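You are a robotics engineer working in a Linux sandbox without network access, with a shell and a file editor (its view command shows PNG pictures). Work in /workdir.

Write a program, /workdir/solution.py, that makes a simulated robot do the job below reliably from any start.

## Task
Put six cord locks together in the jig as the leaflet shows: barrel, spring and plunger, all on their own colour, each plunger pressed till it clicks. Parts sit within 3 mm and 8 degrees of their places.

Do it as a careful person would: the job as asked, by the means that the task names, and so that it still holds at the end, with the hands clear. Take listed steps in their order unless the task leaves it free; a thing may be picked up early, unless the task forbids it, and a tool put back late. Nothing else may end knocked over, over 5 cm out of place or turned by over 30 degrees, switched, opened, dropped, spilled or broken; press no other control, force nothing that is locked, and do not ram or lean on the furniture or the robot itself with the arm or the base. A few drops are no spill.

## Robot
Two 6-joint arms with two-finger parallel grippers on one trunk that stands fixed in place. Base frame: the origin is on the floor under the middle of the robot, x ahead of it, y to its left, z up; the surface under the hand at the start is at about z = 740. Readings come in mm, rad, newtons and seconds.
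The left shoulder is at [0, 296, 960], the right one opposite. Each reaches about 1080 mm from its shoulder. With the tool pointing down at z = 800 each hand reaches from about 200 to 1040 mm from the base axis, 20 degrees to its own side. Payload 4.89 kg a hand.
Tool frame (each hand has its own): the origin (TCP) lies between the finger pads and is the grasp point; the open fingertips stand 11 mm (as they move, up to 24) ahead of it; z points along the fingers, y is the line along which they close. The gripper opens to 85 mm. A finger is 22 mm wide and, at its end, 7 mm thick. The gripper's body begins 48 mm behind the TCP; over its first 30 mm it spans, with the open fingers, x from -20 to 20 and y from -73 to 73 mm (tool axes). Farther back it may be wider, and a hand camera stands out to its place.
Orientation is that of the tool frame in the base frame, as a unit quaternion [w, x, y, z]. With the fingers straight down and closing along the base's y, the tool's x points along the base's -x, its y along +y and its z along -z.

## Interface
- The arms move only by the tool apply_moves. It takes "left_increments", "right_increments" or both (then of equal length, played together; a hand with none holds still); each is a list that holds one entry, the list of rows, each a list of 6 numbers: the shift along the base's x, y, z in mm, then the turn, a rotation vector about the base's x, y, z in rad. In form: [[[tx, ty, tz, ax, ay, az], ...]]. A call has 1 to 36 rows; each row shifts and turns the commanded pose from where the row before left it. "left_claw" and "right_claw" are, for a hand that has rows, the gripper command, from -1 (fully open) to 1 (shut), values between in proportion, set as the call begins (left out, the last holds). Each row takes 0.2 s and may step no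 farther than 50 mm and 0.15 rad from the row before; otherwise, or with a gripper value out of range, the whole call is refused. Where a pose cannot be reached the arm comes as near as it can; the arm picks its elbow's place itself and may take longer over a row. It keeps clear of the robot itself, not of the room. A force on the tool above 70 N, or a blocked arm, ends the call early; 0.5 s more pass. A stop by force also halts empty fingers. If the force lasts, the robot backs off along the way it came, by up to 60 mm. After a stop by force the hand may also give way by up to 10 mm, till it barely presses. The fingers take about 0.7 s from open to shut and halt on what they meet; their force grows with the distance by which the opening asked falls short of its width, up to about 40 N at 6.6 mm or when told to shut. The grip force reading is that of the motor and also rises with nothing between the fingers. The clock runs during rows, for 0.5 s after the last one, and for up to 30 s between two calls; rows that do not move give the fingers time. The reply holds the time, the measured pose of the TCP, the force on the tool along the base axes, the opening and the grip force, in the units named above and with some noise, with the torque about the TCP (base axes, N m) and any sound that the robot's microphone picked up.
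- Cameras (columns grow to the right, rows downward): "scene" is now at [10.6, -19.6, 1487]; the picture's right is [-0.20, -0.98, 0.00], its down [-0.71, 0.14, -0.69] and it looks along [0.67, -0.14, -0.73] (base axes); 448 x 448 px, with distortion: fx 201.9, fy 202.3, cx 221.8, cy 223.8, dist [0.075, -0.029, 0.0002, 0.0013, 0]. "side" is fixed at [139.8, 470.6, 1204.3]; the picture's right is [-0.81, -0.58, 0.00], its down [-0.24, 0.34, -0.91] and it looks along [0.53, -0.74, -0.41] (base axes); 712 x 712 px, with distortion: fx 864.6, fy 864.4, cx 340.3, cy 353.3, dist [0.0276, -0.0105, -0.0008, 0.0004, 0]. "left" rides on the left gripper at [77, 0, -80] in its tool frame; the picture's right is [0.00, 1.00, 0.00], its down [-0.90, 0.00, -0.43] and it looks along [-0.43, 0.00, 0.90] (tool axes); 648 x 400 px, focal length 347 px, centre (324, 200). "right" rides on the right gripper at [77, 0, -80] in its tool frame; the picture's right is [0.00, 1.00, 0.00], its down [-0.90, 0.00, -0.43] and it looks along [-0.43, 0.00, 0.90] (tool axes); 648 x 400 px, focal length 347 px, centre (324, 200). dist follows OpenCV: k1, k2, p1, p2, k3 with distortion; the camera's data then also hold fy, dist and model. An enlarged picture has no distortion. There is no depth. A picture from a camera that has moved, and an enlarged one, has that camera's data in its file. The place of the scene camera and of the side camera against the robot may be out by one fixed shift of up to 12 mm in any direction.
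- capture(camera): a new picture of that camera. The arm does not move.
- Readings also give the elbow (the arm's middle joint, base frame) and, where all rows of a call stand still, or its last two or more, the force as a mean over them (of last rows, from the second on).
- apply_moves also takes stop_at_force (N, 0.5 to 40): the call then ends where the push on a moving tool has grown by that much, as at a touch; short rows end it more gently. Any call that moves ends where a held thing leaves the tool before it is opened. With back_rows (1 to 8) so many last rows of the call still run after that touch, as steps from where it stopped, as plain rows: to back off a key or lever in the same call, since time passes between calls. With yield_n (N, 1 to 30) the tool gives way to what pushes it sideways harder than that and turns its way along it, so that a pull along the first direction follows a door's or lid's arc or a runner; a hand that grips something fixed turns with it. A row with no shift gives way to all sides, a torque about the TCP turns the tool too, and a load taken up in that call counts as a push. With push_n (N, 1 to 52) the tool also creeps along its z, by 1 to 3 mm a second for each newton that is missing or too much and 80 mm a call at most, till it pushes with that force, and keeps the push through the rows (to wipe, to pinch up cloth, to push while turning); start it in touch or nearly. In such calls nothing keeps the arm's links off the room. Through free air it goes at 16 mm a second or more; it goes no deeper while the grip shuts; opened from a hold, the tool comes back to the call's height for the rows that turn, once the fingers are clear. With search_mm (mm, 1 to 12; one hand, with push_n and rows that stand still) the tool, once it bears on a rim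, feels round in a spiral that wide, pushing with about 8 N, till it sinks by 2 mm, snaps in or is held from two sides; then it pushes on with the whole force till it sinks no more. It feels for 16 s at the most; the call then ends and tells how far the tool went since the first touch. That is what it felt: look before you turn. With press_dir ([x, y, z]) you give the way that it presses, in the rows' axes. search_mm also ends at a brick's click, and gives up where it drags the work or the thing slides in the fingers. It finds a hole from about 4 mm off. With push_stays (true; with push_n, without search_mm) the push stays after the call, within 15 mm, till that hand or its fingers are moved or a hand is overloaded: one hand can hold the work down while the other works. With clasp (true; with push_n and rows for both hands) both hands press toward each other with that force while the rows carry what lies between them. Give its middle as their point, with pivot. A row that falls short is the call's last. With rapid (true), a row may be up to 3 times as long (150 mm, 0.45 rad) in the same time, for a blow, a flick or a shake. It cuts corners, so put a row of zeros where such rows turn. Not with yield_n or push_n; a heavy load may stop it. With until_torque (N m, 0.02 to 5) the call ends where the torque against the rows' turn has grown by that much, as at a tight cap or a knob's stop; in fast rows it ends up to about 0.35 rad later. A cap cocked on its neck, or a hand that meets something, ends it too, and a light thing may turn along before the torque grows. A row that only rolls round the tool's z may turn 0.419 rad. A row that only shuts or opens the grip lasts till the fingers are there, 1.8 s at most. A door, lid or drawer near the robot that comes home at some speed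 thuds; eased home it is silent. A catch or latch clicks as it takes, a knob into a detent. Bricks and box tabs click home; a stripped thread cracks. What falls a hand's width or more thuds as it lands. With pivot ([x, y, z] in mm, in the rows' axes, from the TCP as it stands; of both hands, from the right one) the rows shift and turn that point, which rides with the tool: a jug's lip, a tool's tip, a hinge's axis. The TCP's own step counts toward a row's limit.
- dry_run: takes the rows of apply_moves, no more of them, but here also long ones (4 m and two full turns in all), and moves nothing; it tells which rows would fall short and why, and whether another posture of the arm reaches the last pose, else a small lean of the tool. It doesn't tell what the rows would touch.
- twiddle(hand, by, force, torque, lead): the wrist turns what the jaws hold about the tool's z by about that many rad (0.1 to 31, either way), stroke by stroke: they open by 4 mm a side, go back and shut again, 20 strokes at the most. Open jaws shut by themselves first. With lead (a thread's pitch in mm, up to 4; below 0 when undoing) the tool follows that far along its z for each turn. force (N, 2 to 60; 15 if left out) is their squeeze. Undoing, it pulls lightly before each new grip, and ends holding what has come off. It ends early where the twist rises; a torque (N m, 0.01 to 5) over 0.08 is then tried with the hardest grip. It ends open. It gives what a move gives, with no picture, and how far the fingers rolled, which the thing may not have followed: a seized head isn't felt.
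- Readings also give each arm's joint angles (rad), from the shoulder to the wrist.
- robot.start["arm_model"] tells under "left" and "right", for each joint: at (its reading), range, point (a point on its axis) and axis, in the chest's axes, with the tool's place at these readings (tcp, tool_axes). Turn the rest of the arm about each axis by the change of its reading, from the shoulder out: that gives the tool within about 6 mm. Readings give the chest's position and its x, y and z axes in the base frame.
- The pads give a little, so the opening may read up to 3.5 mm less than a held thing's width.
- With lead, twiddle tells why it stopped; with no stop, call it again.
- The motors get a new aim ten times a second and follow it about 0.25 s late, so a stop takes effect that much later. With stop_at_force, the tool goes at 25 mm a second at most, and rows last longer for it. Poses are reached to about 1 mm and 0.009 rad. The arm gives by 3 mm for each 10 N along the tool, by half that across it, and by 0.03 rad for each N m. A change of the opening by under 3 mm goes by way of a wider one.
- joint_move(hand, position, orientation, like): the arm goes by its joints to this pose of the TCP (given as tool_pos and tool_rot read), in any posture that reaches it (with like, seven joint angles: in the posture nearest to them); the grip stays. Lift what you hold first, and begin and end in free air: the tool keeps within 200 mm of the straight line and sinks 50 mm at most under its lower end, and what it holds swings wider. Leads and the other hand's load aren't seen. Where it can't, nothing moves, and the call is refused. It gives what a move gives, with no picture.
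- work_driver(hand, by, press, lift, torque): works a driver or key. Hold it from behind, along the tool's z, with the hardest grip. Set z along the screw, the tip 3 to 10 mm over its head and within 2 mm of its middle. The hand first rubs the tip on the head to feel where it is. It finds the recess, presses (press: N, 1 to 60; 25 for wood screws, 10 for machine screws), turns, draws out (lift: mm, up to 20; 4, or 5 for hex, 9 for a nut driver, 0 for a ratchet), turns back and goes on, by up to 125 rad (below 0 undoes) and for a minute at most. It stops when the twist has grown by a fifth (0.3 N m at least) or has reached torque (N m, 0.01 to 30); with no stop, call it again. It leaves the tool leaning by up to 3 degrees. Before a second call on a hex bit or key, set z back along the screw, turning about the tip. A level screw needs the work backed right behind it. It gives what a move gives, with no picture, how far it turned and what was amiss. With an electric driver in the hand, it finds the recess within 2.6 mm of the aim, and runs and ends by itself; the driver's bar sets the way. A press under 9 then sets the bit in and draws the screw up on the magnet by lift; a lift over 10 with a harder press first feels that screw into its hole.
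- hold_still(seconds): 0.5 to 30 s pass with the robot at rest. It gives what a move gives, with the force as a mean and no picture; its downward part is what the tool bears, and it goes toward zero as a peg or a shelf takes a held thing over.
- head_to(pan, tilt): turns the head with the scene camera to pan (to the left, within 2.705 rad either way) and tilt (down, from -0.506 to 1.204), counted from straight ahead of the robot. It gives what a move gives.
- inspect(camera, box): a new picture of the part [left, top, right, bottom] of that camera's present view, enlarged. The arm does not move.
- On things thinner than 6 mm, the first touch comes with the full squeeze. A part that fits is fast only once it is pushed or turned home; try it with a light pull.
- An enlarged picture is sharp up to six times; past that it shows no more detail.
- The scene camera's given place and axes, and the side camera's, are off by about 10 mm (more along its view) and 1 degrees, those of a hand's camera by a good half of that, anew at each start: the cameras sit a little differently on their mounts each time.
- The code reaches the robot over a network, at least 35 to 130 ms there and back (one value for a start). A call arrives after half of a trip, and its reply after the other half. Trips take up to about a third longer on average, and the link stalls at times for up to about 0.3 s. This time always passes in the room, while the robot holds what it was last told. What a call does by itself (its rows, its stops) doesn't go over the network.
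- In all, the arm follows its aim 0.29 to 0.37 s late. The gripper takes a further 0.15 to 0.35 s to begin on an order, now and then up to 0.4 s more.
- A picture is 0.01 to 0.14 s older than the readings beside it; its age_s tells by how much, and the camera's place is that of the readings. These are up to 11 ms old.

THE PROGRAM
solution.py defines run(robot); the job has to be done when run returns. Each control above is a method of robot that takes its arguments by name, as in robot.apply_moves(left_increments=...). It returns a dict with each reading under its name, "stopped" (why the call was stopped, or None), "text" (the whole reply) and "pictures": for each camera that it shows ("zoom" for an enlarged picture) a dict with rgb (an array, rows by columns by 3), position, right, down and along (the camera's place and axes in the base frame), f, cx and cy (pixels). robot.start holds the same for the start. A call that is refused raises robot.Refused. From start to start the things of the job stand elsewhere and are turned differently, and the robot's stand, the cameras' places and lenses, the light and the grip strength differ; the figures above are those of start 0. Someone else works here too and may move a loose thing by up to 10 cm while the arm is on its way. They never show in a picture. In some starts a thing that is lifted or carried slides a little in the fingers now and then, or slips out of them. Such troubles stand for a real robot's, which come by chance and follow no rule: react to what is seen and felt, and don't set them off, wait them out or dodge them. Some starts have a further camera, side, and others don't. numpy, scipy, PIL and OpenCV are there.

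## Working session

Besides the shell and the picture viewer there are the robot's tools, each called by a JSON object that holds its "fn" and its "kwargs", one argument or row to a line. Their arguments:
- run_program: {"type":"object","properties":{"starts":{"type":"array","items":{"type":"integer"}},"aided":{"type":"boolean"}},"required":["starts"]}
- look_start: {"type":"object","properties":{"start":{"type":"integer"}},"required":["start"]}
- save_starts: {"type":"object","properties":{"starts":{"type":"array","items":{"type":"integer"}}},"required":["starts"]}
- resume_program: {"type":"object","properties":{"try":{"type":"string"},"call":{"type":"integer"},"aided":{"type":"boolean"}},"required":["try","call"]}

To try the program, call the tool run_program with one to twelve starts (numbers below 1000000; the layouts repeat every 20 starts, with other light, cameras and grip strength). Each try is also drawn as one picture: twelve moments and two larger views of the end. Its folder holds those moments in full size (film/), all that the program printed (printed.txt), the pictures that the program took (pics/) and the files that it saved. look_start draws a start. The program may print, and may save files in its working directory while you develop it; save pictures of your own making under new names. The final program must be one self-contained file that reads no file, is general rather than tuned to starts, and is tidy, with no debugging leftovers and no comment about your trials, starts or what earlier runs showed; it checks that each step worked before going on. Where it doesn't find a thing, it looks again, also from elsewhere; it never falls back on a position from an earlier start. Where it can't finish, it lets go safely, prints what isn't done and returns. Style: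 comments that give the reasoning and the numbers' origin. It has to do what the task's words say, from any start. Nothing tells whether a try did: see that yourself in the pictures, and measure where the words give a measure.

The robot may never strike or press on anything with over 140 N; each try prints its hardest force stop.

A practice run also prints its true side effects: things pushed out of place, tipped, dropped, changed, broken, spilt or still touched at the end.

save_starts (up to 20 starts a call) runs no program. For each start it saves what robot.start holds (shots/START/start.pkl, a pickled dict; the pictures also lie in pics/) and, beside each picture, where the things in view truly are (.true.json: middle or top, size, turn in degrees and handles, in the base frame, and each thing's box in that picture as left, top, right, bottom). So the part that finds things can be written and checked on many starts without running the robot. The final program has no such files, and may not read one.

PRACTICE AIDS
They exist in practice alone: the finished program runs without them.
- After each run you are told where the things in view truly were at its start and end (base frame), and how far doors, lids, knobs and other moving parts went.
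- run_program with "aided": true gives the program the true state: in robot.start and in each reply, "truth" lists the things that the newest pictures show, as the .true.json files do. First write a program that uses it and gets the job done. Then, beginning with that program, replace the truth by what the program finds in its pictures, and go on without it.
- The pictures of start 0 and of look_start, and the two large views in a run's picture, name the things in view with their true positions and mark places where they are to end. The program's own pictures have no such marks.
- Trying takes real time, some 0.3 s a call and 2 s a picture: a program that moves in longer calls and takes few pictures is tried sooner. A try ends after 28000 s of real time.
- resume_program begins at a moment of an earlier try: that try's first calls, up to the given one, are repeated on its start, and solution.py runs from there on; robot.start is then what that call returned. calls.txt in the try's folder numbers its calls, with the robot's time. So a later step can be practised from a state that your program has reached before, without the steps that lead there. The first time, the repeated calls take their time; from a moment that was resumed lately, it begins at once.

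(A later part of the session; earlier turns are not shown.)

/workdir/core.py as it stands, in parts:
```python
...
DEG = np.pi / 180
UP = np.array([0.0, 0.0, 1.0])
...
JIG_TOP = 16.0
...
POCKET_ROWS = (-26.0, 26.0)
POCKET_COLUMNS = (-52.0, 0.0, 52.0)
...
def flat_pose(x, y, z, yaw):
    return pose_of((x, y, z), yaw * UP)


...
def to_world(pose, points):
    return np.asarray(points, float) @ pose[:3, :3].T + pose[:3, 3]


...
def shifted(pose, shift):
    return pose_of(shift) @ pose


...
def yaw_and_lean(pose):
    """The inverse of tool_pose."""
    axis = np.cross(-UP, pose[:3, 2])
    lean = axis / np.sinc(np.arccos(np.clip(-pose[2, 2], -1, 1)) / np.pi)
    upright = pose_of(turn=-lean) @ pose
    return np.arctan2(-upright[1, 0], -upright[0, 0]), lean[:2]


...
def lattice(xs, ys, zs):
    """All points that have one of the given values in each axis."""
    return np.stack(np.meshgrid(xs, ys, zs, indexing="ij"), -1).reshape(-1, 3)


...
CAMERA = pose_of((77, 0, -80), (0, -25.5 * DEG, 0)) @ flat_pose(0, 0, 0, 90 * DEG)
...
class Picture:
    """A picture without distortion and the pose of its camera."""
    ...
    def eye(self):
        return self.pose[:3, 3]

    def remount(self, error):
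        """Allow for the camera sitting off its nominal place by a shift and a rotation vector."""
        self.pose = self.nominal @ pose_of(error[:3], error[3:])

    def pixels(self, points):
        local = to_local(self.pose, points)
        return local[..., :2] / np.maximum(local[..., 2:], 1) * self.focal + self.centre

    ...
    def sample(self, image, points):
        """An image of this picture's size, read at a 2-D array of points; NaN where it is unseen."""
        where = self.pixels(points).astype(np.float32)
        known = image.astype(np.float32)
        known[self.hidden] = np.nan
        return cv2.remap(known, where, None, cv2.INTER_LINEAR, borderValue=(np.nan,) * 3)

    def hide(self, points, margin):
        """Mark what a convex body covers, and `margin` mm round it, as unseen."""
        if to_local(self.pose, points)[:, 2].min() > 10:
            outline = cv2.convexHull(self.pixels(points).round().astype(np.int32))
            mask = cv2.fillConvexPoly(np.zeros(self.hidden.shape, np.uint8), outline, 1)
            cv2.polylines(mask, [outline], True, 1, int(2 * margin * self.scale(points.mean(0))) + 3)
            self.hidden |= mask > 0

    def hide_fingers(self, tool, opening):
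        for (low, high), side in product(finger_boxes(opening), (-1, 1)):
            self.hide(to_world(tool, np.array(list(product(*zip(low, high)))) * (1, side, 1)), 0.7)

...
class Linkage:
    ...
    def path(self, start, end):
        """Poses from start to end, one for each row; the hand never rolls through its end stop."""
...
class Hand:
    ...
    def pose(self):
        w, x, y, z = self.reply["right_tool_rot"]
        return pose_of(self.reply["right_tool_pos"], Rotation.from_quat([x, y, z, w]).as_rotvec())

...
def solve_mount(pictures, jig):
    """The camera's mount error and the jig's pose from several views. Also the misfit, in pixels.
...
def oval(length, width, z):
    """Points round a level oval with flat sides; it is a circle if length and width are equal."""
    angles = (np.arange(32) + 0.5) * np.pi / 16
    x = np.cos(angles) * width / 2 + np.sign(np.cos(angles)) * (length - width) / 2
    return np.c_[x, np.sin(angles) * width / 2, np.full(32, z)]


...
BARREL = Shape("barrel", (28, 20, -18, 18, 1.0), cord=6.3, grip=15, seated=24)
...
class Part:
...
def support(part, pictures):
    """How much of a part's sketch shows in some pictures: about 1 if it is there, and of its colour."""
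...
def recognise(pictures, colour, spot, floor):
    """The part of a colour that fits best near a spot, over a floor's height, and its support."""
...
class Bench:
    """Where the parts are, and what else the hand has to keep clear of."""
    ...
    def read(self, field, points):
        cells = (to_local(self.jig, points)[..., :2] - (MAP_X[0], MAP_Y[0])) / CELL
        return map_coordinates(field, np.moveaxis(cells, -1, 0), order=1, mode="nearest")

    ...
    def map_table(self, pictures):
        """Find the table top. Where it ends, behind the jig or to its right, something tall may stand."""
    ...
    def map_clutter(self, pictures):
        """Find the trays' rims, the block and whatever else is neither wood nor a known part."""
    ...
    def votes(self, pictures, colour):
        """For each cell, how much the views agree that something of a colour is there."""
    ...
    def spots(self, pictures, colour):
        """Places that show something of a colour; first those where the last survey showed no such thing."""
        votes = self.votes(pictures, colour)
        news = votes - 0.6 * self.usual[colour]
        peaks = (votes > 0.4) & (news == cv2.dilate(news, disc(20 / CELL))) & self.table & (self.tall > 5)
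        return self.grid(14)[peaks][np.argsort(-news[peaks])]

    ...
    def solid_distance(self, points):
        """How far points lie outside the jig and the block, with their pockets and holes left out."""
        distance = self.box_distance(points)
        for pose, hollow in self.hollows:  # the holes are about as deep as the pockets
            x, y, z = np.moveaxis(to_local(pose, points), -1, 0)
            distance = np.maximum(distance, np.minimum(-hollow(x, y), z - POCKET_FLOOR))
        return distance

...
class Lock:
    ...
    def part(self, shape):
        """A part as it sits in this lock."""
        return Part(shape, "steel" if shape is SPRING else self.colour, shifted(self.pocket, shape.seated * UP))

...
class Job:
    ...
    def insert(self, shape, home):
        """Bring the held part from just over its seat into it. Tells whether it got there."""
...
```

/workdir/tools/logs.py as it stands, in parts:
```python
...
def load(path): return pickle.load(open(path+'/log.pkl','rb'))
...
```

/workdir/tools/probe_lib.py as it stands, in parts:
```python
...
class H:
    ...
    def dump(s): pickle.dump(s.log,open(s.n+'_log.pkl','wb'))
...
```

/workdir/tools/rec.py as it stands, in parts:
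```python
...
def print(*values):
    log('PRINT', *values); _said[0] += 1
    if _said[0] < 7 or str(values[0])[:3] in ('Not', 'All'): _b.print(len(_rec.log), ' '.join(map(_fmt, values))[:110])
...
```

View /workdir/runs/032_start311/pics/000_scene.png

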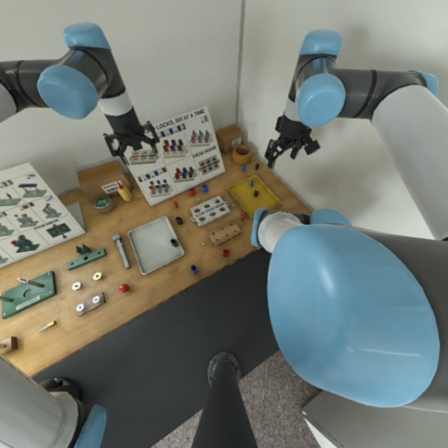

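```bash
cd /workdir && cmp solution.py tmp/solution_v7.py && echo "solution = v7" && diff -rq src tmp/src_v7; cat src/10_base.py | sed -n 1,138p; cat tools/logs.py tools/ed.py tools/build.sh
```

```text
solution = v7
"""Put six cord locks together in the jig: all barrels, then all springs, then all plungers.

The right hand does the work and its camera does the looking:

1. Find the jig, measure the camera's mount on it, and read the colours of its labels.
2. Survey the bench, and measure each loose part in two to four close views.
3. Fit one part after the other; one that lies down or is in the way is first stood on a free place.
4. Check each step: the grip by its opening, the way in by force, a plunger by its click, and the
   result by a look into the lock. After a mishap, look at everything again and go on from there.

Lengths are in mm, angles in rad, forces in N. A pose is a 4 x 4 matrix in the base frame. Sizes of
the jig, the parts and the gripper come from the robot's description or were measured in rectified
close-up pictures.
"""
from collections import Counter
from dataclasses import dataclass
from functools import cache, cached_property
from itertools import product

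import cv2
import numpy as np
from scipy.fft import irfft2, next_fast_len, rfft2
from scipy.ndimage import distance_transform_edt, map_coordinates
from scipy.spatial.transform import Rotation

DEG = np.pi / 180
UP = np.array([0.0, 0.0, 1.0])
NOMINAL_TABLE = 740.0  # from the robot's description; the calibration measures the true height

# The jig's own frame lies on the table under its middle: x away from the robot, y along the labels.
JIG_HALF = (52.0, 78.0)
JIG_TOP = 16.0
POCKET_FLOOR = 6.0
POCKET_ROWS = (-26.0, 26.0)
POCKET_COLUMNS = (-52.0, 0.0, 52.0)
LABEL_HALF = (6.25, 21.1)


class Stuck(Exception):
    """The job cannot go on."""


class Missed(Exception):
    """A step did not work; the parts may no longer be where they were seen."""


# ---------------------------------------------------------------------------------------- geometry

def unit(vectors):
    return vectors / np.linalg.norm(vectors, axis=-1, keepdims=True)


def pose_of(position=(0, 0, 0), turn=(0, 0, 0)):
    """The pose at a position, turned by a rotation vector."""
    pose = np.eye(4)
    pose[:3, :3] = Rotation.from_rotvec(turn).as_matrix()
    pose[:3, 3] = position
    return pose


def flat_pose(x, y, z, yaw):
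    return pose_of((x, y, z), yaw * UP)


def yaw_of(pose):
    return np.arctan2(pose[1, 0], pose[0, 0])


def to_world(pose, points):
    return np.asarray(points, float) @ pose[:3, :3].T + pose[:3, 3]


def to_local(pose, points):
    return (np.asarray(points, float) - pose[:3, 3]) @ pose[:3, :3]


def shifted(pose, shift):
    return pose_of(shift) @ pose


def step_between(start, end):
    """Shift and rotation vector, in the base's axes, that lead from one pose to the other."""
    turn = Rotation.from_matrix(end[:3, :3] @ start[:3, :3].T).as_rotvec()
    return np.r_[end[:3, 3] - start[:3, 3], turn]


def tool_pose(position, yaw, lean=(0, 0)):
    """Fingers down, the camera on the side opposite to `yaw`, then leant about a level axis."""
    return pose_of(position, (*lean, 0)) @ flat_pose(0, 0, 0, yaw) @ np.diag([-1.0, 1, -1, 1])


def yaw_and_lean(pose):
    """The inverse of tool_pose."""
    axis = np.cross(-UP, pose[:3, 2])
    lean = axis / np.sinc(np.arccos(np.clip(-pose[2, 2], -1, 1)) / np.pi)
    upright = pose_of(turn=-lean) @ pose
    return np.arctan2(-upright[1, 0], -upright[0, 0]), lean[:2]


def wrapped(angle, period=2 * np.pi):
    return (angle + period / 2) % period - period / 2


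def lattice(xs, ys, zs):
    """All points that have one of the given values in each axis."""
    return np.stack(np.meshgrid(xs, ys, zs, indexing="ij"), -1).reshape(-1, 3)


def within(reach, step):
    """Values from -reach to reach."""
    return np.arange(-reach, reach + step / 2, step)


def rectangle_edges(half, spacing, corner):
    """Points along a level rectangle, leaving out its corners, and their outward normals."""
    points, normals = [], []
    for axis, side in product((0, 1), (-1, 1)):
        reach = half[1 - axis] - corner
        for along in np.linspace(-reach, reach, int(2 * reach / spacing) + 2):
            point, normal = np.zeros(3), np.zeros(3)
            point[axis], point[1 - axis], normal[axis] = side * half[axis], along, side
            points.append(point)
            normals.append(normal)
    return np.array(points), np.array(normals)


def robust_fit(misfit, spread, softnesses):
    """The changes, each expected within its `spread`, that bring `misfit(changes)` nearest zero.

    One Gauss-Newton step is made for each softness; errors well above it count as outliers.
    """
    changes = np.zeros(len(spread))
    for softness in softnesses:
        errors = misfit(changes * spread)
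        slopes = np.array([misfit((changes + nudge) * spread) - errors for nudge in np.eye(len(spread)) / 100]) * 100
        weighted = slopes / (softness ** 2 + errors ** 2)
        changes -= np.linalg.solve(weighted @ slopes.T + np.eye(len(spread)), weighted @ errors + changes)
    return changes * spread
import pickle,sys,glob,cv2,numpy as np
sys.path.insert(0,'/workdir'); sys.path.insert(0,'/workdir/tools')
from mont import mont
import core
np.set_printoptions(precision=2,suppress=True,linewidth=200)
def unpack(r):
    r=dict(r)
    if r.get('pictures'): r['pictures']={k:dict(p,rgb=cv2.imdecode(p['rgb'],1)) for k,p in r['pictures'].items()}
    return r
def load(path): return pickle.load(open(path+'/log.pkl','rb'))
def bgr(P): return cv2.cvtColor(P.rgb,cv2.COLOR_RGB2BGR)
class Set:
    """collected pictures"""
        L=load(path); s.start=L[0][2]; s.pics={}; s.truth={}; s.path=path
        for i,(n,a,r) in enumerate(L):
            if n!='note': continue
            if a[0]=='cal': s.jig,s.mount=a[1:3]; continue
            rep=unpack(L[i-1][2]); P=core.Picture(list(rep['pictures'].values())[0])
            P.tool,P.opening=a[1],a[2]; P.nominal=P.tool@core.CAMERA; P.remount(s.mount); P.hide_fingers(P.tool,P.opening); P.args=a[3:]
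            s.pics.setdefault(a[0],[]).append(P)
            for t in rep.get('truth',[]):
                if t['name'] in ('lock barrel','barrel spring','oval plunger'): s.truth[tuple(t['centre'])]=t
        P=s.pics['over'][1]
        plate=np.median(P.sample(P.rgb,core.to_world(s.jig,np.array([(u,v,16) for u in(-45,-12,12,45) for v in(-72,-26,26,72)],float))[None])[0],0)
        for L in s.pics.values():
            for P in L: P.balance=plate.mean()/plate
def draw(P,part,im=None,col=(0,255,0)):
    im=bgr(P) if im is None else im
    for p in P.pixels(core.to_world(part.pose,part.outline(P)[0])): cv2.circle(im,tuple(int(round(v)) for v in p),1,col,-1)
    return im
def exams(paths):
    for path in paths:
        for e in pickle.load(open(path+'/exam.pkl','rb')):
            Ps=[]
            for d in e['pics']:
                P=core.Picture.__new__(core.Picture); P.__dict__.update(d); P.rgb=cv2.imdecode(d['rgb'],1); P.hidden=np.unpackbits(d['hidden']).reshape(P.rgb.shape[:2])>0; Ps.append(P)
            yield dict(e,pics=Ps)
def crop(P,point,half=22,size=200,im=None):
    c=P.pixels(point); r=half*P.scale(point); k=size/2/r
    return cv2.warpAffine(bgr(P) if im is None else im,np.array([[k,0,size/2-k*c[0]],[0,k,size/2-k*c[1]]]),(size,size),flags=cv2.INTER_CUBIC)
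def sub(f,a,b):
    s=open(f).read(); assert a in s,(f,a); open(f,'w').write(s.replace(a,b))
def cut(f,a,b,new):
    s=open(f).read(); i=s.index(a); j=s.index(b,i) if b else len(s); open(f,'w').write(s[:i]+new+s[j:])
#!/bin/bash
cd /workdir
python3 - "$@" <<'P'
import sys,glob
parts=[open(f).read().strip('\n') for f in sorted(glob.glob('src/[0-9]*.py'))]
open('core.py','w').write('\n\n\n'.join(parts)+'\n')
parts+=[open(f).read().strip('\n') for f in sys.argv[1:]]
open('solution.py','w').write('\n\n\n'.join(parts)+'\n')
P
python3 -c "import solution"
```

```bash
cd /workdir && grep -H -E "not in the fingers|no longer where" runs/02[2-9]_*/dev.txt runs/03*_*/dev.txt runs/032*/printed.txt 2>/dev/null | cut -c1-140 | head -60
```

```text
runs/022_start43/dev.txt:168 PRINT Looking again, as the black barrel is not in the fingers.
runs/022_start45/dev.txt:150 PRINT Looking again, as the black barrel is not in the fingers.
runs/022_start46/dev.txt:177 PRINT Looking again, as the black barrel is not in the fingers.
runs/022_start48/dev.txt:176 PRINT Looking again, as the black barrel is not in the fingers.
runs/022_start51/dev.txt:444 PRINT Looking again, as the black plunger is not in the fingers.
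runs/024_start49/dev.txt:744 PRINT Looking again, as the blue barrel is not in the fingers.
runs/025_start11/dev.txt:480 PRINT Looking again, as the blue plunger is not in the fingers.
runs/025_start19/dev.txt:196 PRINT Looking again, as the blue barrel is not in the fingers.
runs/025_start3/dev.txt:457 PRINT Looking again, as the blue plunger is not in the fingers.
runs/025_start5/dev.txt:369 PRINT Looking again, as the steel spring is no longer where it was.
runs/025_start69/dev.txt:252 PRINT Looking again, as the black barrel is not in the fingers.
runs/026_start39/dev.txt:422 PRINT Looking again, as the black plunger is not in the fingers.
runs/026_start60/dev.txt:445 PRINT Looking again, as the black plunger is not in the fingers.
runs/026_start61/dev.txt:176 PRINT Looking again, as the black barrel is not in the fingers.
runs/026_start61/dev.txt:689 PRINT Looking again, as the red plunger is no longer where it was.
runs/026_start64/dev.txt:784 PRINT Looking again, as the black plunger is not in the fingers.
runs/026_start64/dev.txt:885 PRINT Looking again, as the black plunger is not in the fingers.
runs/026_start64/dev.txt:978 PRINT Looking again, as the black plunger is no longer where it was.
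runs/026_start65/dev.txt:258 PRINT Looking again, as the red barrel is not in the fingers.
runs/026_start65/dev.txt:556 PRINT Looking again, as the steel spring is no longer where it was.
runs/026_start67/dev.txt:800 PRINT Looking again, as the steel spring is no longer where it was.
runs/026_start68/dev.txt:160 PRINT Looking again, as the black barrel is not in the fingers.
runs/027_start201/dev.txt:189 PRINT Looking again, as the blue barrel is no longer where it was.
runs/027_start204/dev.txt:538 PRINT Looking again, as the red plunger is no longer where it was.
runs/030_start213/dev.txt:207 PRINT Looking again, as the black barrel is not in the fingers.
runs/030_start215/dev.txt:348 PRINT Looking again, as the steel spring is no longer where it was.
runs/030_start216/dev.txt:323 PRINT Looking again, as the red barrel is not in the fingers.
runs/030_start220/dev.txt:475 PRINT Looking again, as the blue plunger is no longer where it was.
runs/030_start220/dev.txt:554 PRINT Looking again, as the red plunger is no longer where it was.
runs/032_start306/printed.txt:Looking again, as the black plunger is not in the fingers.
runs/032_start311/printed.txt:Looking again, as the black plunger is not in the fingers.
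runs/032_start319/printed.txt:Looking again, as the red barrel is not in the fingers.
```

```bash
cd /workdir && ls runs/032_start311/pics | grep png | sort -n | awk -F_ '$1>540 && $1<760' | tr '\n' ' '; python3 - <<'P'
import cv2,numpy as np,glob
fs=[f for f in sorted(glob.glob('/workdir/runs/032_start311/pics/*_right.png'),key=lambda f:int(f.split('/')[-1].split('_')[0])) if 556<int(f.split('/')[-1].split('_')[0])<582]
print(fs)
ims=[cv2.imread(f) for f in fs[2:8]]
for im,f in zip(ims,fs[2:8]): cv2.putText(im,f.split('/')[-1],(3,14),0,.5,(255,255,255),1)
cv2.imwrite('/workdir/tmp/m.png',np.vstack([np.hstack(ims[k:k+2]) for k in (0,2,4)]))
P
```

```text
554_zoom.png 557_right.png 559_right.png 561_right.png 563_right.png 565_right.png 568_right.png 570_right.png 572_right.png 574_right.png 576_right.png 578_right.png 580_right.png 582_zoom.png 584_zoom.png 586_zoom.png 588_zoom.png 590_zoom.png 592_zoom.png 595_zoom.png 597_zoom.png 599_zoom.png 601_zoom.png 603_zoom.png 605_zoom.png 607_zoom.png 609_zoom.png 611_zoom.png 613_zoom.png 616_zoom.png 618_zoom.png 620_zoom.png 622_zoom.png 624_zoom.png 626_zoom.png 628_zoom.png 630_zoom.png 632_zoom.png 634_zoom.png 636_zoom.png 639_zoom.png 641_zoom.png 643_zoom.png 645_zoom.png 648_zoom.png 651_zoom.png 653_zoom.png 655_zoom.png 657_zoom.png 660_zoom.png 662_zoom.png 664_zoom.png 666_zoom.png 668_zoom.png 670_zoom.png 672_zoom.png 674_zoom.png 676_zoom.png 678_zoom.png 680_zoom.png 682_zoom.png 685_zoom.png 687_zoom.png 689_zoom.png 691_zoom.png 693_zoom.png 695_zoom.png 697_zoom.png 699_zoom.png 701_zoom.png 703_zoom.png 705_zoom.png 707_zoom.png 710_zoom.png 712_zoom.png 714_right.png 716_right.png 718_right.png 720_right.png 722_right.png 724_right.png 726_right.png 728_right.png 730_right.png 732_right.png 734_right.png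 736_right.png 738_zoom.png 740_zoom.png 742_zoom.png 744_zoom.png 747_zoom.png 749_zoom.png 751_zoom.png 753_zoom.png 755_zoom.png 757_zoom.png 759_zoom.png ['/workdir/runs/032_start311/pics/557_right.png', '/workdir/runs/032_start311/pics/559_right.png', '/workdir/runs/032_start311/pics/561_right.png', '/workdir/runs/032_start311/pics/563_right.png', '/workdir/runs/032_start311/pics/565_right.png', '/workdir/runs/032_start311/pics/568_right.png', '/workdir/runs/032_start311/pics/570_right.png', '/workdir/runs/032_start311/pics/572_right.png', '/workdir/runs/032_start311/pics/574_right.png', '/workdir/runs/032_start311/pics/576_right.png', '/workdir/runs/032_start311/pics/578_right.png', '/workdir/runs/032_start311/pics/580_right.png']
```

View /workdir/tmp/m.png

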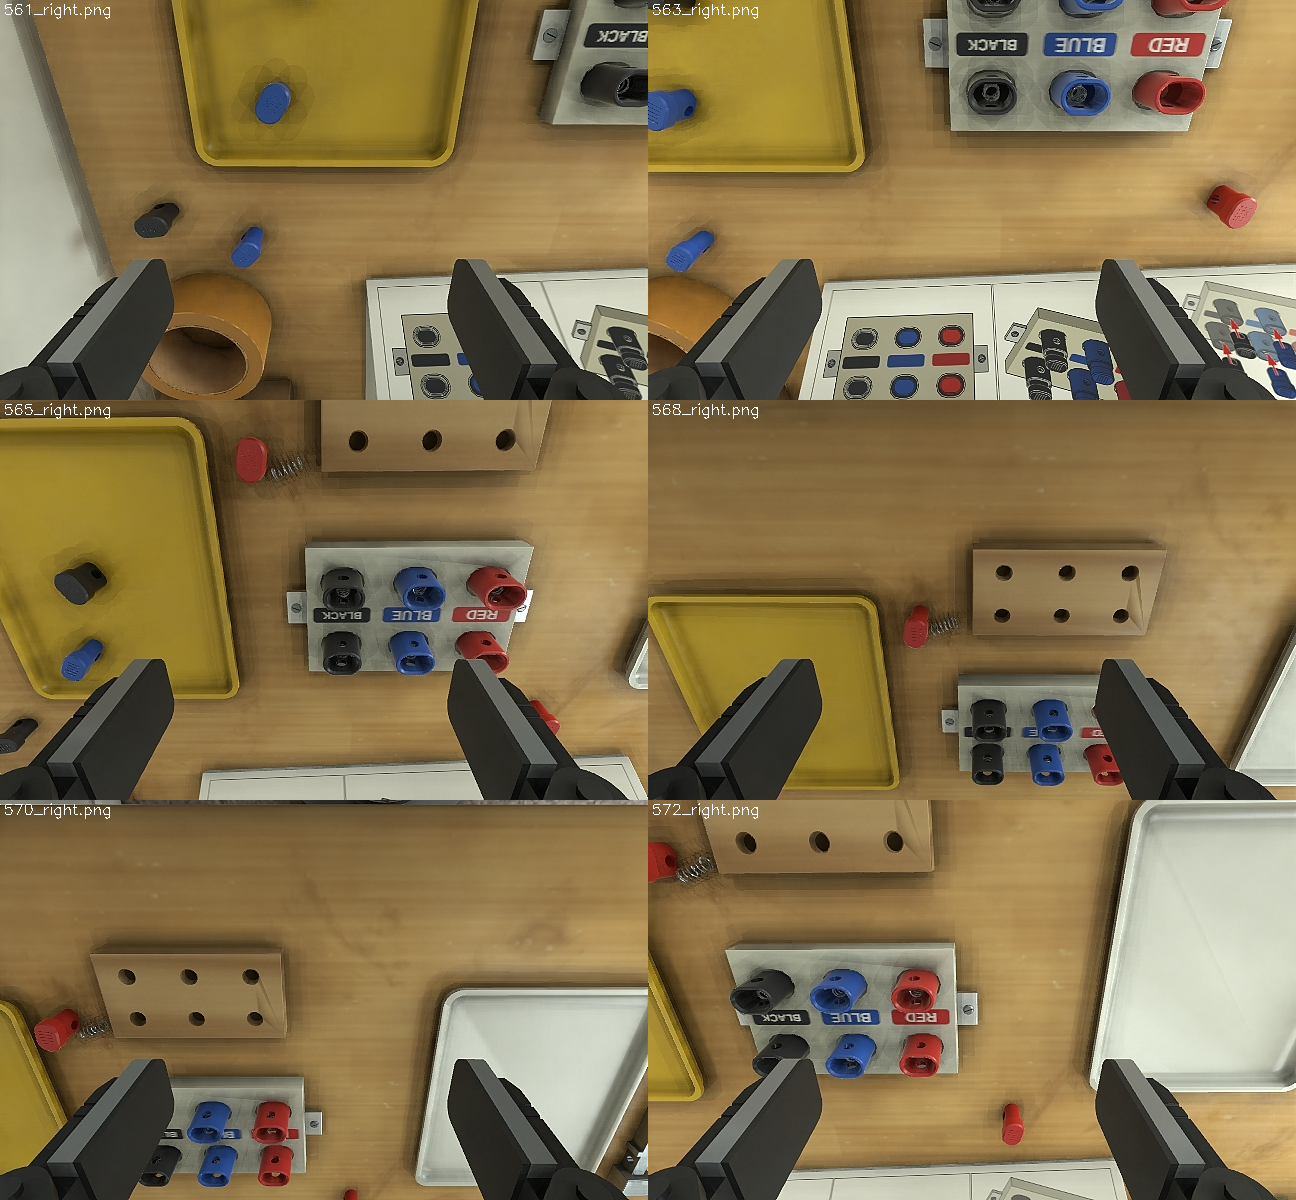

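```bash
cd /workdir && sed -n 95,160p src/30_jig.py; ls runs/032_start311/pics | grep png | sort -n | head -32 | tr '\n' ' '
```

```text
    def match(picture, depth):
        picture.remount(np.array([0, 0, depth, 0, 0, 0]))
        return match_jig(picture, jig, 24, within(4, 1) * DEG, 1.0)

    # The mount is off most along the view, which changes the jig's apparent size; so that comes first.
    depth = max(within(40, 4), key=lambda depth: match(pictures[-1], depth)[0])
    matches = [(picture, *match(picture, depth)) for picture in pictures]
    sightings = [(picture, jig_edges(picture, seen, 2.0)) for picture, score, seen in matches if score > 0.5]
    if len(sightings) < len(pictures):
        return np.zeros(6), jig, np.inf

    def misfit(changes):
        errors = []
        for view, (points, found, normals) in sightings:
            view.remount(changes[:6])
            errors.append(np.sum((view.pixels(to_world(jig @ flat_pose(*changes[6:]), points)) - found) * normals, 1))
        return np.concatenate(errors)

    # By the robot's description, the mount is off by about 6 mm, more along the view, and 1 degree.
    spread = np.array([6, 6, 15, DEG, DEG, DEG, 20, 20, 10, 4 * DEG])
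    for _ in range(2):
        changes = robust_fit(misfit, spread, np.geomspace(8, 0.4, 12))
        typical = np.median(abs(misfit(changes)))
        sightings = [(view, jig_edges(view, jig @ flat_pose(*changes[6:]), 1.0)) for view, _ in sightings]
    return changes[:6], jig @ flat_pose(*changes[6:]), typical


def distant_views(hand):
    """Pictures of the bench, as long as more are asked for: one from the head, then from the raised hand."""
    yield Picture(hand.robot.inspect(camera="scene", box=[74, 74, 374, 374])["pictures"]["zoom"])
    for x, y in ((480, -200), (600, -200), (480, 50)):
        hand.move(tool_pose((x, y, NOMINAL_TABLE + 350), 0), rest=2)
        yield hand.picture()


def spot_jig(hand):
    """The jig's pose to within 40 mm."""
    ahead = flat_pose(600, -100, NOMINAL_TABLE, 0)  # 400 mm round this is what the right hand can work on
    for picture in distant_views(hand):
        score, jig = match_jig(picture, ahead, 400, within(30, 5) * DEG, 4.0)
        if score > 0.55:  # a tray or the leaflet's drawing correlates by about 0.4
            return jig
    raise Stuck("the jig is nowhere in view")


def calibrate(hand, jig):
    """Measure the hand camera's mount and colour cast on the jig. Gives its pose and the pictures."""
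    for distance in (210, 240, 190):
        hand.move(viewing_pose(tool_pose((0, 0, 0), 0), jig[:3, 3], distance + 100), rest=2)
        _, jig = match_jig(hand.picture(), jig, 80, np.arange(-8, 8.1, 2) * DEG, 2.0)
        middle, pictures = to_world(jig, JIG_TOP * UP), []
        for yaw, tilt, across in ((-90, 15, 0), (-90, -15, 0), (90, -15, 0), (90, 15, 0),
                                  (0, -15, 0), (0, 10, 150), (0, 10, -150), (0, 15, 0)):
            turned = flat_pose(0, 0, 0, yaw * DEG) @ tool_pose((0, 0, 0), 0, (0, tilt * DEG))
            hand.move(viewing_pose(turned, middle, distance, across), rest=2)
            pictures.append(hand.picture(middle, 170))
        mount_error, measured, misfit = solve_mount(pictures, jig)
        if misfit < 0.6:  # pixels, about 0.25 mm
            # The plate is grey, so its bare places between the pockets show the colour cast.
            bare = to_world(measured, lattice((-45, -11, 11, 45), (-72, -26, 26, 72), JIG_TOP))[None]
            plate = np.nanmedian(pictures[-1].sample(pictures[-1].rgb, bare)[0], 0)
            hand.mount_error, hand.balance = mount_error, plate.mean() / plate
            for picture in pictures:
                picture.balance = hand.balance
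            return measured, pictures
    raise Stuck("the jig could not be measured")
000_left.png 000_right.png 000_scene.png 000_side.png 002_zoom.png 005_right.png 007_zoom.png 010_zoom.png 013_zoom.png 015_zoom.png 018_zoom.png 020_zoom.png 022_zoom.png 025_zoom.png 028_right.png 030_right.png 035_right.png 038_right.png 040_right.png 042_right.png 045_right.png 047_right.png 049_right.png 052_right.png 054_right.png 056_right.png 059_right.png 061_right.png 064_zoom.png 066_zoom.png 069_zoom.png 071_zoom.png 
```

```bash
cd /workdir && cat > tools/saved.py <<'P'
"""Rebuild pictures of a clean run (no log.pkl) from pics/."""
import sys,glob,json,pickle,os,cv2,numpy as np
sys.path.insert(0,'/workdir'); sys.path.insert(0,'/workdir/tools')
from core import *
np.set_printoptions(precision=2,suppress=True,linewidth=200)
class Saved:
    def __init__(s,path,jig_xy):
        s.path=path; s.files={int(os.path.basename(f).split('_')[0]):f for f in glob.glob(path+'/pics/*.png') if 'right' in f or 'zoom' in f}
        s.keys=sorted(s.files); s.mount=np.zeros(6); s.balance=np.ones(3)
        c=path+'/cal.pkl'
        if not os.path.exists(c):
            pics=[s.pic(k) for k in s.keys[3:11]]
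            m,jig,mis=solve_mount(pics,flat_pose(*jig_xy,740,0))
            bare=to_world(jig,lattice((-45,-11,11,45),(-72,-26,26,72),JIG_TOP))[None]
            plate=np.nanmedian(pics[-1].sample(pics[-1].rgb,bare)[0],0); print('cal',m,jig[:3,3],mis)
            pickle.dump((m,jig,plate.mean()/plate),open(c,'wb'))
        s.mount,s.jig,s.balance=pickle.load(open(c,'rb'))
    def pic(s,k,opening=85):
        f=s.files[k]; d=json.load(open(f[:-3]+'json')); d['rgb']=cv2.imread(f)[...,::-1].copy()
        P=Picture(d); P.balance=s.balance; P.remount(s.mount); P.hide_fingers(P.nominal@np.linalg.inv(CAMERA),opening); P.k=k; return P
    def range(s,a,b): return [s.pic(k) for k in s.keys if a<=k<=b]
P
cat > tmp/t37.py <<'P'
import sys; sys.path.insert(0,'tools')
from saved import *
S=Saved('runs/032_start311',(445,-230))
b=Bench(S.jig,S.range(28,30)); first=S.range(35,61); b.map_table(first); b.map_clutter(first)
print(len(b.boxes),[x[0][:3,3] for x in b.boxes])
pics=S.range(557,580)
seated=[Part(BARREL,'red',shifted(S.jig@flat_pose(x,y,0,90*DEG),24*UP)) for x in POCKET_ROWS for y in POCKET_COLUMNS]
for P,p in product(pics,seated): P.hide(to_world(p.pose,p.shape.points),2)
sp=b.spots(pics,'steel'); v=b.votes(pics,'steel')
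for s in sp[:24]: print(s,b.read(v,s[None]),b.read(b.usual['steel'],s[None]))
print('red',b.spots(pics,'red')[:4])
# where the close-ups looked
for k in S.keys:
    if 552<=k<=712 and 'zoom' in S.files[k]:
        P=S.pic(k); r=P.pose[:3,:3]@np.r_[(np.array([324,200])-P.centre)/P.focal,1]; print(k,(P.eye+r*(754-P.eye[2])/r[2])[:2].round(),end='; ')
pickle.dump(b,open('tmp/b311.pkl','wb'))
P
python3 tmp/t37.py
```

```text
cal [ 4.89  4.84  9.4  -0.   -0.01  0.  ] [ 445.15 -228.84  740.13] 0.2805684410447727
3 [array([ 445.15, -228.84,  740.13]), array([ 445.15, -228.84,  740.13]), array([ 309.15, -228.68,  740.13])]
[ 341.05 -314.72  754.13] [2.27] [0.01]
[ 445.14 -234.84  754.13] [2.62] [2.66]
[ 445.21 -178.84  754.13] [2.56] [2.63]
[ 445.09 -280.84  754.13] [2.41] [2.44]
[185.6  157.46 754.13] [1.23] [0.46]
[185.58 135.46 754.13] [1.18] [0.39]
[185.62 171.46 754.13] [1.34] [0.65]
[187.64 187.46 754.13] [1.36] [0.82]
[185.3  -98.54 754.13] [0.85] [0.]
[ 615.13 -249.04  754.13] [1.21] [0.68]
[365.61 167.25 754.13] [1.21] [0.7]
[379.58 137.23 754.13] [0.7] [0.17]
[ 445.26 -138.84  754.13] [1.58] [1.65]
[ 623.   -357.05  754.13] [1.03] [0.81]
[605.73 268.97 754.13] [0.73] [0.36]
[607.33 -73.03 754.13] [0.94] [0.7]
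[ 613.19 -195.04  754.13] [0.78] [0.57]
[ 614.96 -391.04  754.13] [0.85] [0.7]
[301.42   1.33 754.13] [0.89] [0.76]
[415.37 -42.81 754.13] [0.88] [0.8]
[499.62 173.09 754.13] [0.61] [0.34]
[ 611.22 -171.04  754.13] [0.81] [0.68]
[303.47  45.32 754.13] [0.79] [0.66]
[437.37 -42.83 754.13] [0.85] [0.78]
red [[ 293.65  201.33  754.13]
 [ 337.02 -336.72  754.13]
 [ 551.29 -104.97  754.13]
 [ 445.23 -162.84  754.13]]
554 [ 469. -178.]; 582 [ 477. -268.]; 584 [ 477. -287.]; 586 [ 487. -277.]; 588 [ 477. -277.]; 590 [ 429. -277.]; 592 [ 417. -289.]; 595 [ 414. -274.]; 597 [ 424. -283.]; 599 [ 444. -271.]; 601 [ 426. -271.]; 603 [ 433. -277.]; 605 [ 433. -271.]; 607 [ 341. -315.]; 609 [ 341. -315.]; 611 [ 445. -235.]; 613 [ 445. -234.]; 616 [ 445. -235.]; 618 [ 445. -235.]; 620 [187. 157.]; 622 [186. 157.]; 624 [ 445. -179.]; 626 [ 445. -179.]; 628 [ 445. -179.]; 630 [ 445. -178.]; 632 [365. 167.]; 634 [365. 167.]; 636 [ 617. -269.]; 639 [ 617. -269.]; 641 [187. 187.]; 643 [187. 187.]; 645 [ 446. -283.]; 648 [ 445. -283.]; 651 [ 445. -283.]; 653 [ 446. -282.]; 655 [ 473. -279.]; 657 [ 473. -279.]; 660 [ 474. -279.]; 662 [ 473. -279.]; 664 [ 425. -281.]; 666 [ 425. -281.]; 668 [ 425. -281.]; 670 [ 425. -281.]; 672 [379. 137.]; 674 [379. 137.]; 676 [ 445. -138.]; 678 [ 446. -139.]; 680 [187. 209.]; 682 [187. 209.]; 685 [ 623. -357.]; 687 [ 623. -357.]; 689 [185. -25.]; 691 [185. -25.]; 693 [607. -73.]; 695 [607. -73.]; 697 [ 613. -197.]; 699 [ 613. -197.]; 701 [605. 269.]; 703 [605. 269.]; 705 [386. -43.]; 707 [385. -43.]; 710 [ 441. -153.]; 712 [ 441. -153.]; 
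```

```bash
cd /workdir && cat > tmp/t38.py <<'P'
import sys; sys.path.insert(0,'tools')
from saved import *
import core
S=Saved('runs/032_start311',(445,-230)); b=pickle.load(open('tmp/b311.pkl','rb'))
T=np.array([341,-315,754.])
ks=[]
for k in S.keys:
    if k>552 and 'zoom' in S.files[k]:
        d=json.load(open(S.files[k][:-3]+'json')); v=T-d['position']; z=v@d['along']; p=np.array([v@d['right'],v@d['down']])/z*d['f']+(d['cx'],d['cy'])
        if abs(p[0]-324)<120 and abs(p[1]-200)<120: ks.append(k)
print(ks)
ims=[]
for a,c in zip(ks[::2][:6],ks[1::2][:6]):
    P=[S.pic(a),S.pic(c)]; part,share=recognise(P,'steel',T,b.height)
    print(a,c,part and part.middle,part and part.tilt/DEG,share,[support(part,[p]) for p in P],b.solid_distance(to_world(part.pose,part.shape.points)).min())
    for p in P:
        im=p.rgb[...,::-1].copy(); cv2.polylines(im,[p.pixels(to_world(part.pose,oval(9.4,9.4,10))).astype(np.int32),p.pixels(to_world(part.pose,oval(9.4,9.4,-10))).astype(np.int32)],True,(0,255,0),1); ims.append(im[50:350,174:474])
while len(ims)%4: ims.append(ims[0]*0)
cv2.imwrite('tmp/m.png',np.vstack([np.hstack(ims[k:k+4]) for k in range(0,len(ims),4)]))
P
python3 tmp/t38.py
```

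```text
[607, 609, 747, 749, 891, 893, 1057, 1075]
607 609 [ 342.6  -317.25  745.54] 89.48072830272908 1.151450605392456 [np.float32(1.2474512), np.float32(1.11545)] 11.60843704516489
747 749 [ 342.62 -317.44  745.28] 90.5192716972709 1.165570945739746 [np.float32(1.2828751), np.float32(1.108267)] 11.797343340567807
891 893 [ 342.29 -317.26  745.21] 90.5192716972709 1.1558325004577636 [np.float32(1.2755144), np.float32(1.0961505)] 11.622732977442922
1057 1075 [ 342.67 -317.52  744.75] 90.26080045902845 1.0665567827224731 [np.float32(1.215905), np.float32(0.97720855)] 11.885911613715793
```

View /workdir/tmp/m.png

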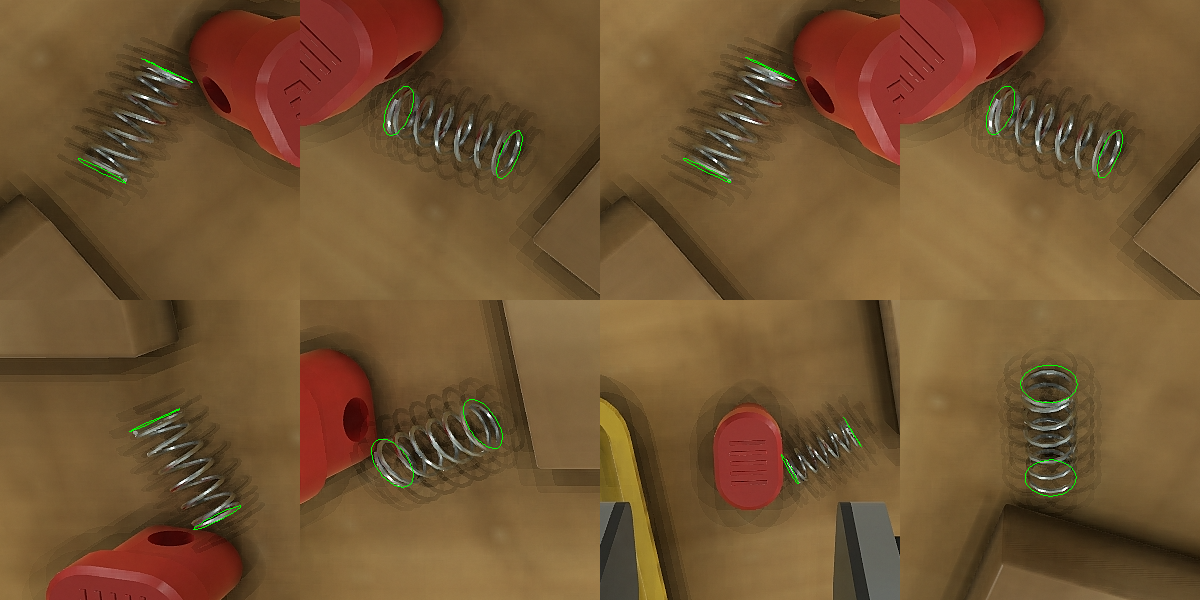

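```bash
cd /workdir && cat > tmp/t39.py <<'P'
import sys; sys.path.insert(0,'tools')
from saved import *
S=Saved('runs/032_start311',(445,-230))
a,b=int(sys.argv[1]),int(sys.argv[2]); out=[]; last=None
for k in S.keys:
    if a<=k<=b:
        d=json.load(open(S.files[k][:-3]+'json'))
        if 'zoom' not in S.files[k]:
            if last!='S': out.append('\n%d SURVEY'%k)
            last='S'; continue
        R=np.c_[d['right'],d['down'],d['along']]; r=R@np.r_[(np.array([324,200])-(d['cx'],d['cy']))/d['f'],1]; e=np.array(d['position']); p=(e+r*(754-e[2])/r[2])[:2]
        if last is None or isinstance(last,str) or np.linalg.norm(p-last)>25: out.append('%d(%.0f,%.0f)'%(k,*p))
        else: out[-1]+='+'
        last=p
print(' '.join(out))
P
python3 tmp/t39.py 30 1200
```

```text
Traceback (most recent call last):
  File "/workdir/tmp/t39.py", line 9, in <module>
    if last!='S': out.append('\n%d SURVEY'%k)
       ^^^^^^^^^
ValueError: The truth value of an array with more than one element is ambiguous. Use a.any() or a.all()
```

```bash
cd /workdir && sed -i "s/if last!='S':/if not isinstance(last,str):/" tmp/t39.py && python3 tmp/t39.py 30 1200
```

```text
30 SURVEY 64(572,-194)+ 69(285,195)+ 74(217,-171)+ 79(336,-347)+ 84(543,-108)+ 88(562,-258)+ 93(219,-40)+ 98(579,-510)+ 103(482,-473)+ 109(381,-26)+ 114(468,-87)+ 119(502,261)+ 125(560,-575)+ 130(471,221)+ 134(456,-289)+++ 144(417,-454)+ 149(468,-267)+ 153(410,-329)+ 158(262,-383)+ 162(402,-105)+ 167(531,-221)+ 171(301,-134)+ 177(469,-280) 192(534,-335)+ 198(457,-91)+ 208(424,-269)+ 217(365,-29)+ 227(477,-269)+ 236(572,-273)+ 248(424,-217)+ 257(222,-53)+ 268(477,-216)+ 277(582,-208)+ 290(424,-164)+ 298(226,-192) 312(355,-107)+++ 332(476,-165)+ 341(540,-212)+ 352(400,-263) 370(429,-281) 375(420,-327)+ 385(450,-293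) 390(474,-272) 395(416,-97)+ 406(397,-216) 413(429,-226) 418(549,-323)+ 431(446,-236) 448(476,-220) 452(319,-124)+ 463(396,-164) 472(429,-175) 476(284,-390) 498(262,-303)+ 504(350,-232) 519(390,-227) 533(404,-205) 536(470,-205) 538(405,-141) 540(470,-154) 554(462,-182) 
557 SURVEY 582(470,-275)+++ 590(435,-282)+++++++ 607(347,-320)+ 611(440,-241)+++ 620(193,150)+ 624(440,-184)+++ 632(358,160)+ 636(616,-279)+ 641(192,183)+ 645(456,-283)+++ 655(466,-271)+++ 664(431,-286)+++ 672(372,145)+ 676(438,-131)+ 680(180,217)+ 685(623,-349)+ 689(191,-30)+ 693(618,-73)+ 697(613,-207)+ 701(615,269)+ 705(378,-35)+ 710(434,-145)+ 
714 SURVEY 738(411,-280)+++ 747(347,-320)+ 751(610,-103)+ 755(377,162)+ 759(449,-146)+ 763(456,-223)+++ 772(455,-179)+ 778(618,-325)+ 782(607,-358)+ 786(604,-69)+++ 795(615,-393)+ 799(458,-272)+++ 809(413,-286)+++ 817(617,-223)+ 821(504,174)+ 825(430,-321)+++ 833(611,-285)+ 838(479,-284)+++++ 850(608,-198)+ 
854 SURVEY 878(466,-290)+++ 887(200,-511)+ 891(334,-304)+ 895(438,-218)+ 899(184,136)+ 903(294,257)+++ 911(617,-221)+ 915(200,-372)+ 919(616,-115)+ 924(624,-245)+ 929(195,-46)+ 933(194,245)+ 937(636,-376)+ 941(604,-81)+ 945(191,-84)+ 949(455,-245)+ 953(180,-449)+ 957(621,-389)+ 962(452,-158)+++++ 975(180,-197)+ 980(476,-284) 994(544,-235)+ 999(415,-278) 1014(539,-162)+ 1019(547,-233)+ 1029(424,-269)+ 1037(549,-173)+ 1049(476,-269)+ 1057(330,-339) 1070(537,-227)+ 1075(352,-331) 1090(409,-110)+++ 1110(441,-215) 1118(416,-240) 1132(551,-294)+ 1136(410,-235) 1139(537,-282)+ 1150(479,-254) 1156(463,-224) 1160(410,-276) 1162(463,-275) 1164(410,-223) 1166(464,-225) 1168(411,-172) 1170(463,-172) 
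1173 SURVEY 1198(540,-223)+
```

```bash
cd /workdir && cat > tmp/t40.py <<'P'
import sys; sys.path.insert(0,'tools')
from saved import *
S=Saved('runs/032_start311',(445,-230)); ims=[]
for k in (472,476,498,500,504,519,533,536,538,540,554,557):
    if k not in S.files: continue
    P=S.pic(k); t=P.nominal@np.linalg.inv(CAMERA); y,l=yaw_and_lean(t); print(k,t[:3,3].round(),round(y/DEG),(l/DEG).round())
    im=cv2.resize(P.rgb[...,::-1].copy(),None,fx=.5,fy=.5,interpolation=cv2.INTER_AREA); cv2.putText(im,str(k),(3,14),0,.5,(255,255,255),1); ims.append(im)
while len(ims)%4: ims.append(ims[0]*0)
cv2.imwrite('tmp/m.png',np.vstack([np.hstack(ims[k:k+4]) for k in range(0,len(ims),4)]))
P
python3 tmp/t40.py; sed -n 468,552p runs/032_start311/calls.txt | awk '{printf "%s:%s%s ",$1,$2,substr($4,1,1)}'
```

```text
472 [ 372. -165.  849.] 165 [ -4. -17.]
476 [ 276. -389.  855.] 168 [ 5. 25.]
498 [ 316. -321.  855.] 172 [ 8. 18.]
504 [ 321. -320.  855.] 172 [ 8. 17.]
519 [ 367. -306.  855.] 174 [10. 16.]
533 [ 436. -295.  856.] 176 [10. 16.]
536 [ 435. -293.  856.] 177 [10. 15.]
538 [ 435. -292.  856.] 177 [10. 14.]
540 [ 434. -291.  856.] 177 [10. 14.]
554 [ 523. -177.  848.] 0 [-0. 17.]
557 [ 286. -432.  913.] 0 [-0.  0.]
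468:823.0a 469:823.1i 470:824.6a 471:825.6a 472:829.3a 473:833.1a 474:834.8a 475:836.4a 476:840.0a 477:841.1a 478:842.7a 479:844.8a 480:846.7a 481:847.7a 482:848.8a 483:848.9i 484:850.0a 485:850.1i 486:851.2a 487:851.4i 488:852.5a 489:852.6i 490:854.3a 491:855.4a 492:857.4a 493:859.5a 494:861.1a 495:862.6a 496:864.6a 497:866.7a 498:868.3a 499:870.4a 500:871.8a 501:872.8a 502:879.2a 503:879.4i 504:881.3a 505:884.8a 506:884.9c 507:887.0a 508:887.1c 509:889.1a 510:889.2c 511:891.5a 512:891.6c 513:893.7a 514:893.8c 515:895.9a 516:896.0c 517:898.2a 518:898.4c 519:900.4a 520:900.5c 521:902.6a 522:903.0c 523:905.2a 524:905.4c 525:907.4a 526:907.5c 527:909.6a 528:909.7c 529:914.0a 530:914.1i 531:916.6a 532:916.7i 533:923.1a 534:923.3i 535:931.2a 536:931.3i 537:938.0a 538:938.1i 539:940.6a 540:940.8i 541:947.1a 542:947.3i 543:952.8a 544:952.9i 545:960.7a 546:960.9i 547:963.3a 548:963.5i 549:970.3a 550:970.4i 551:975.9a 552:976.0i 
```

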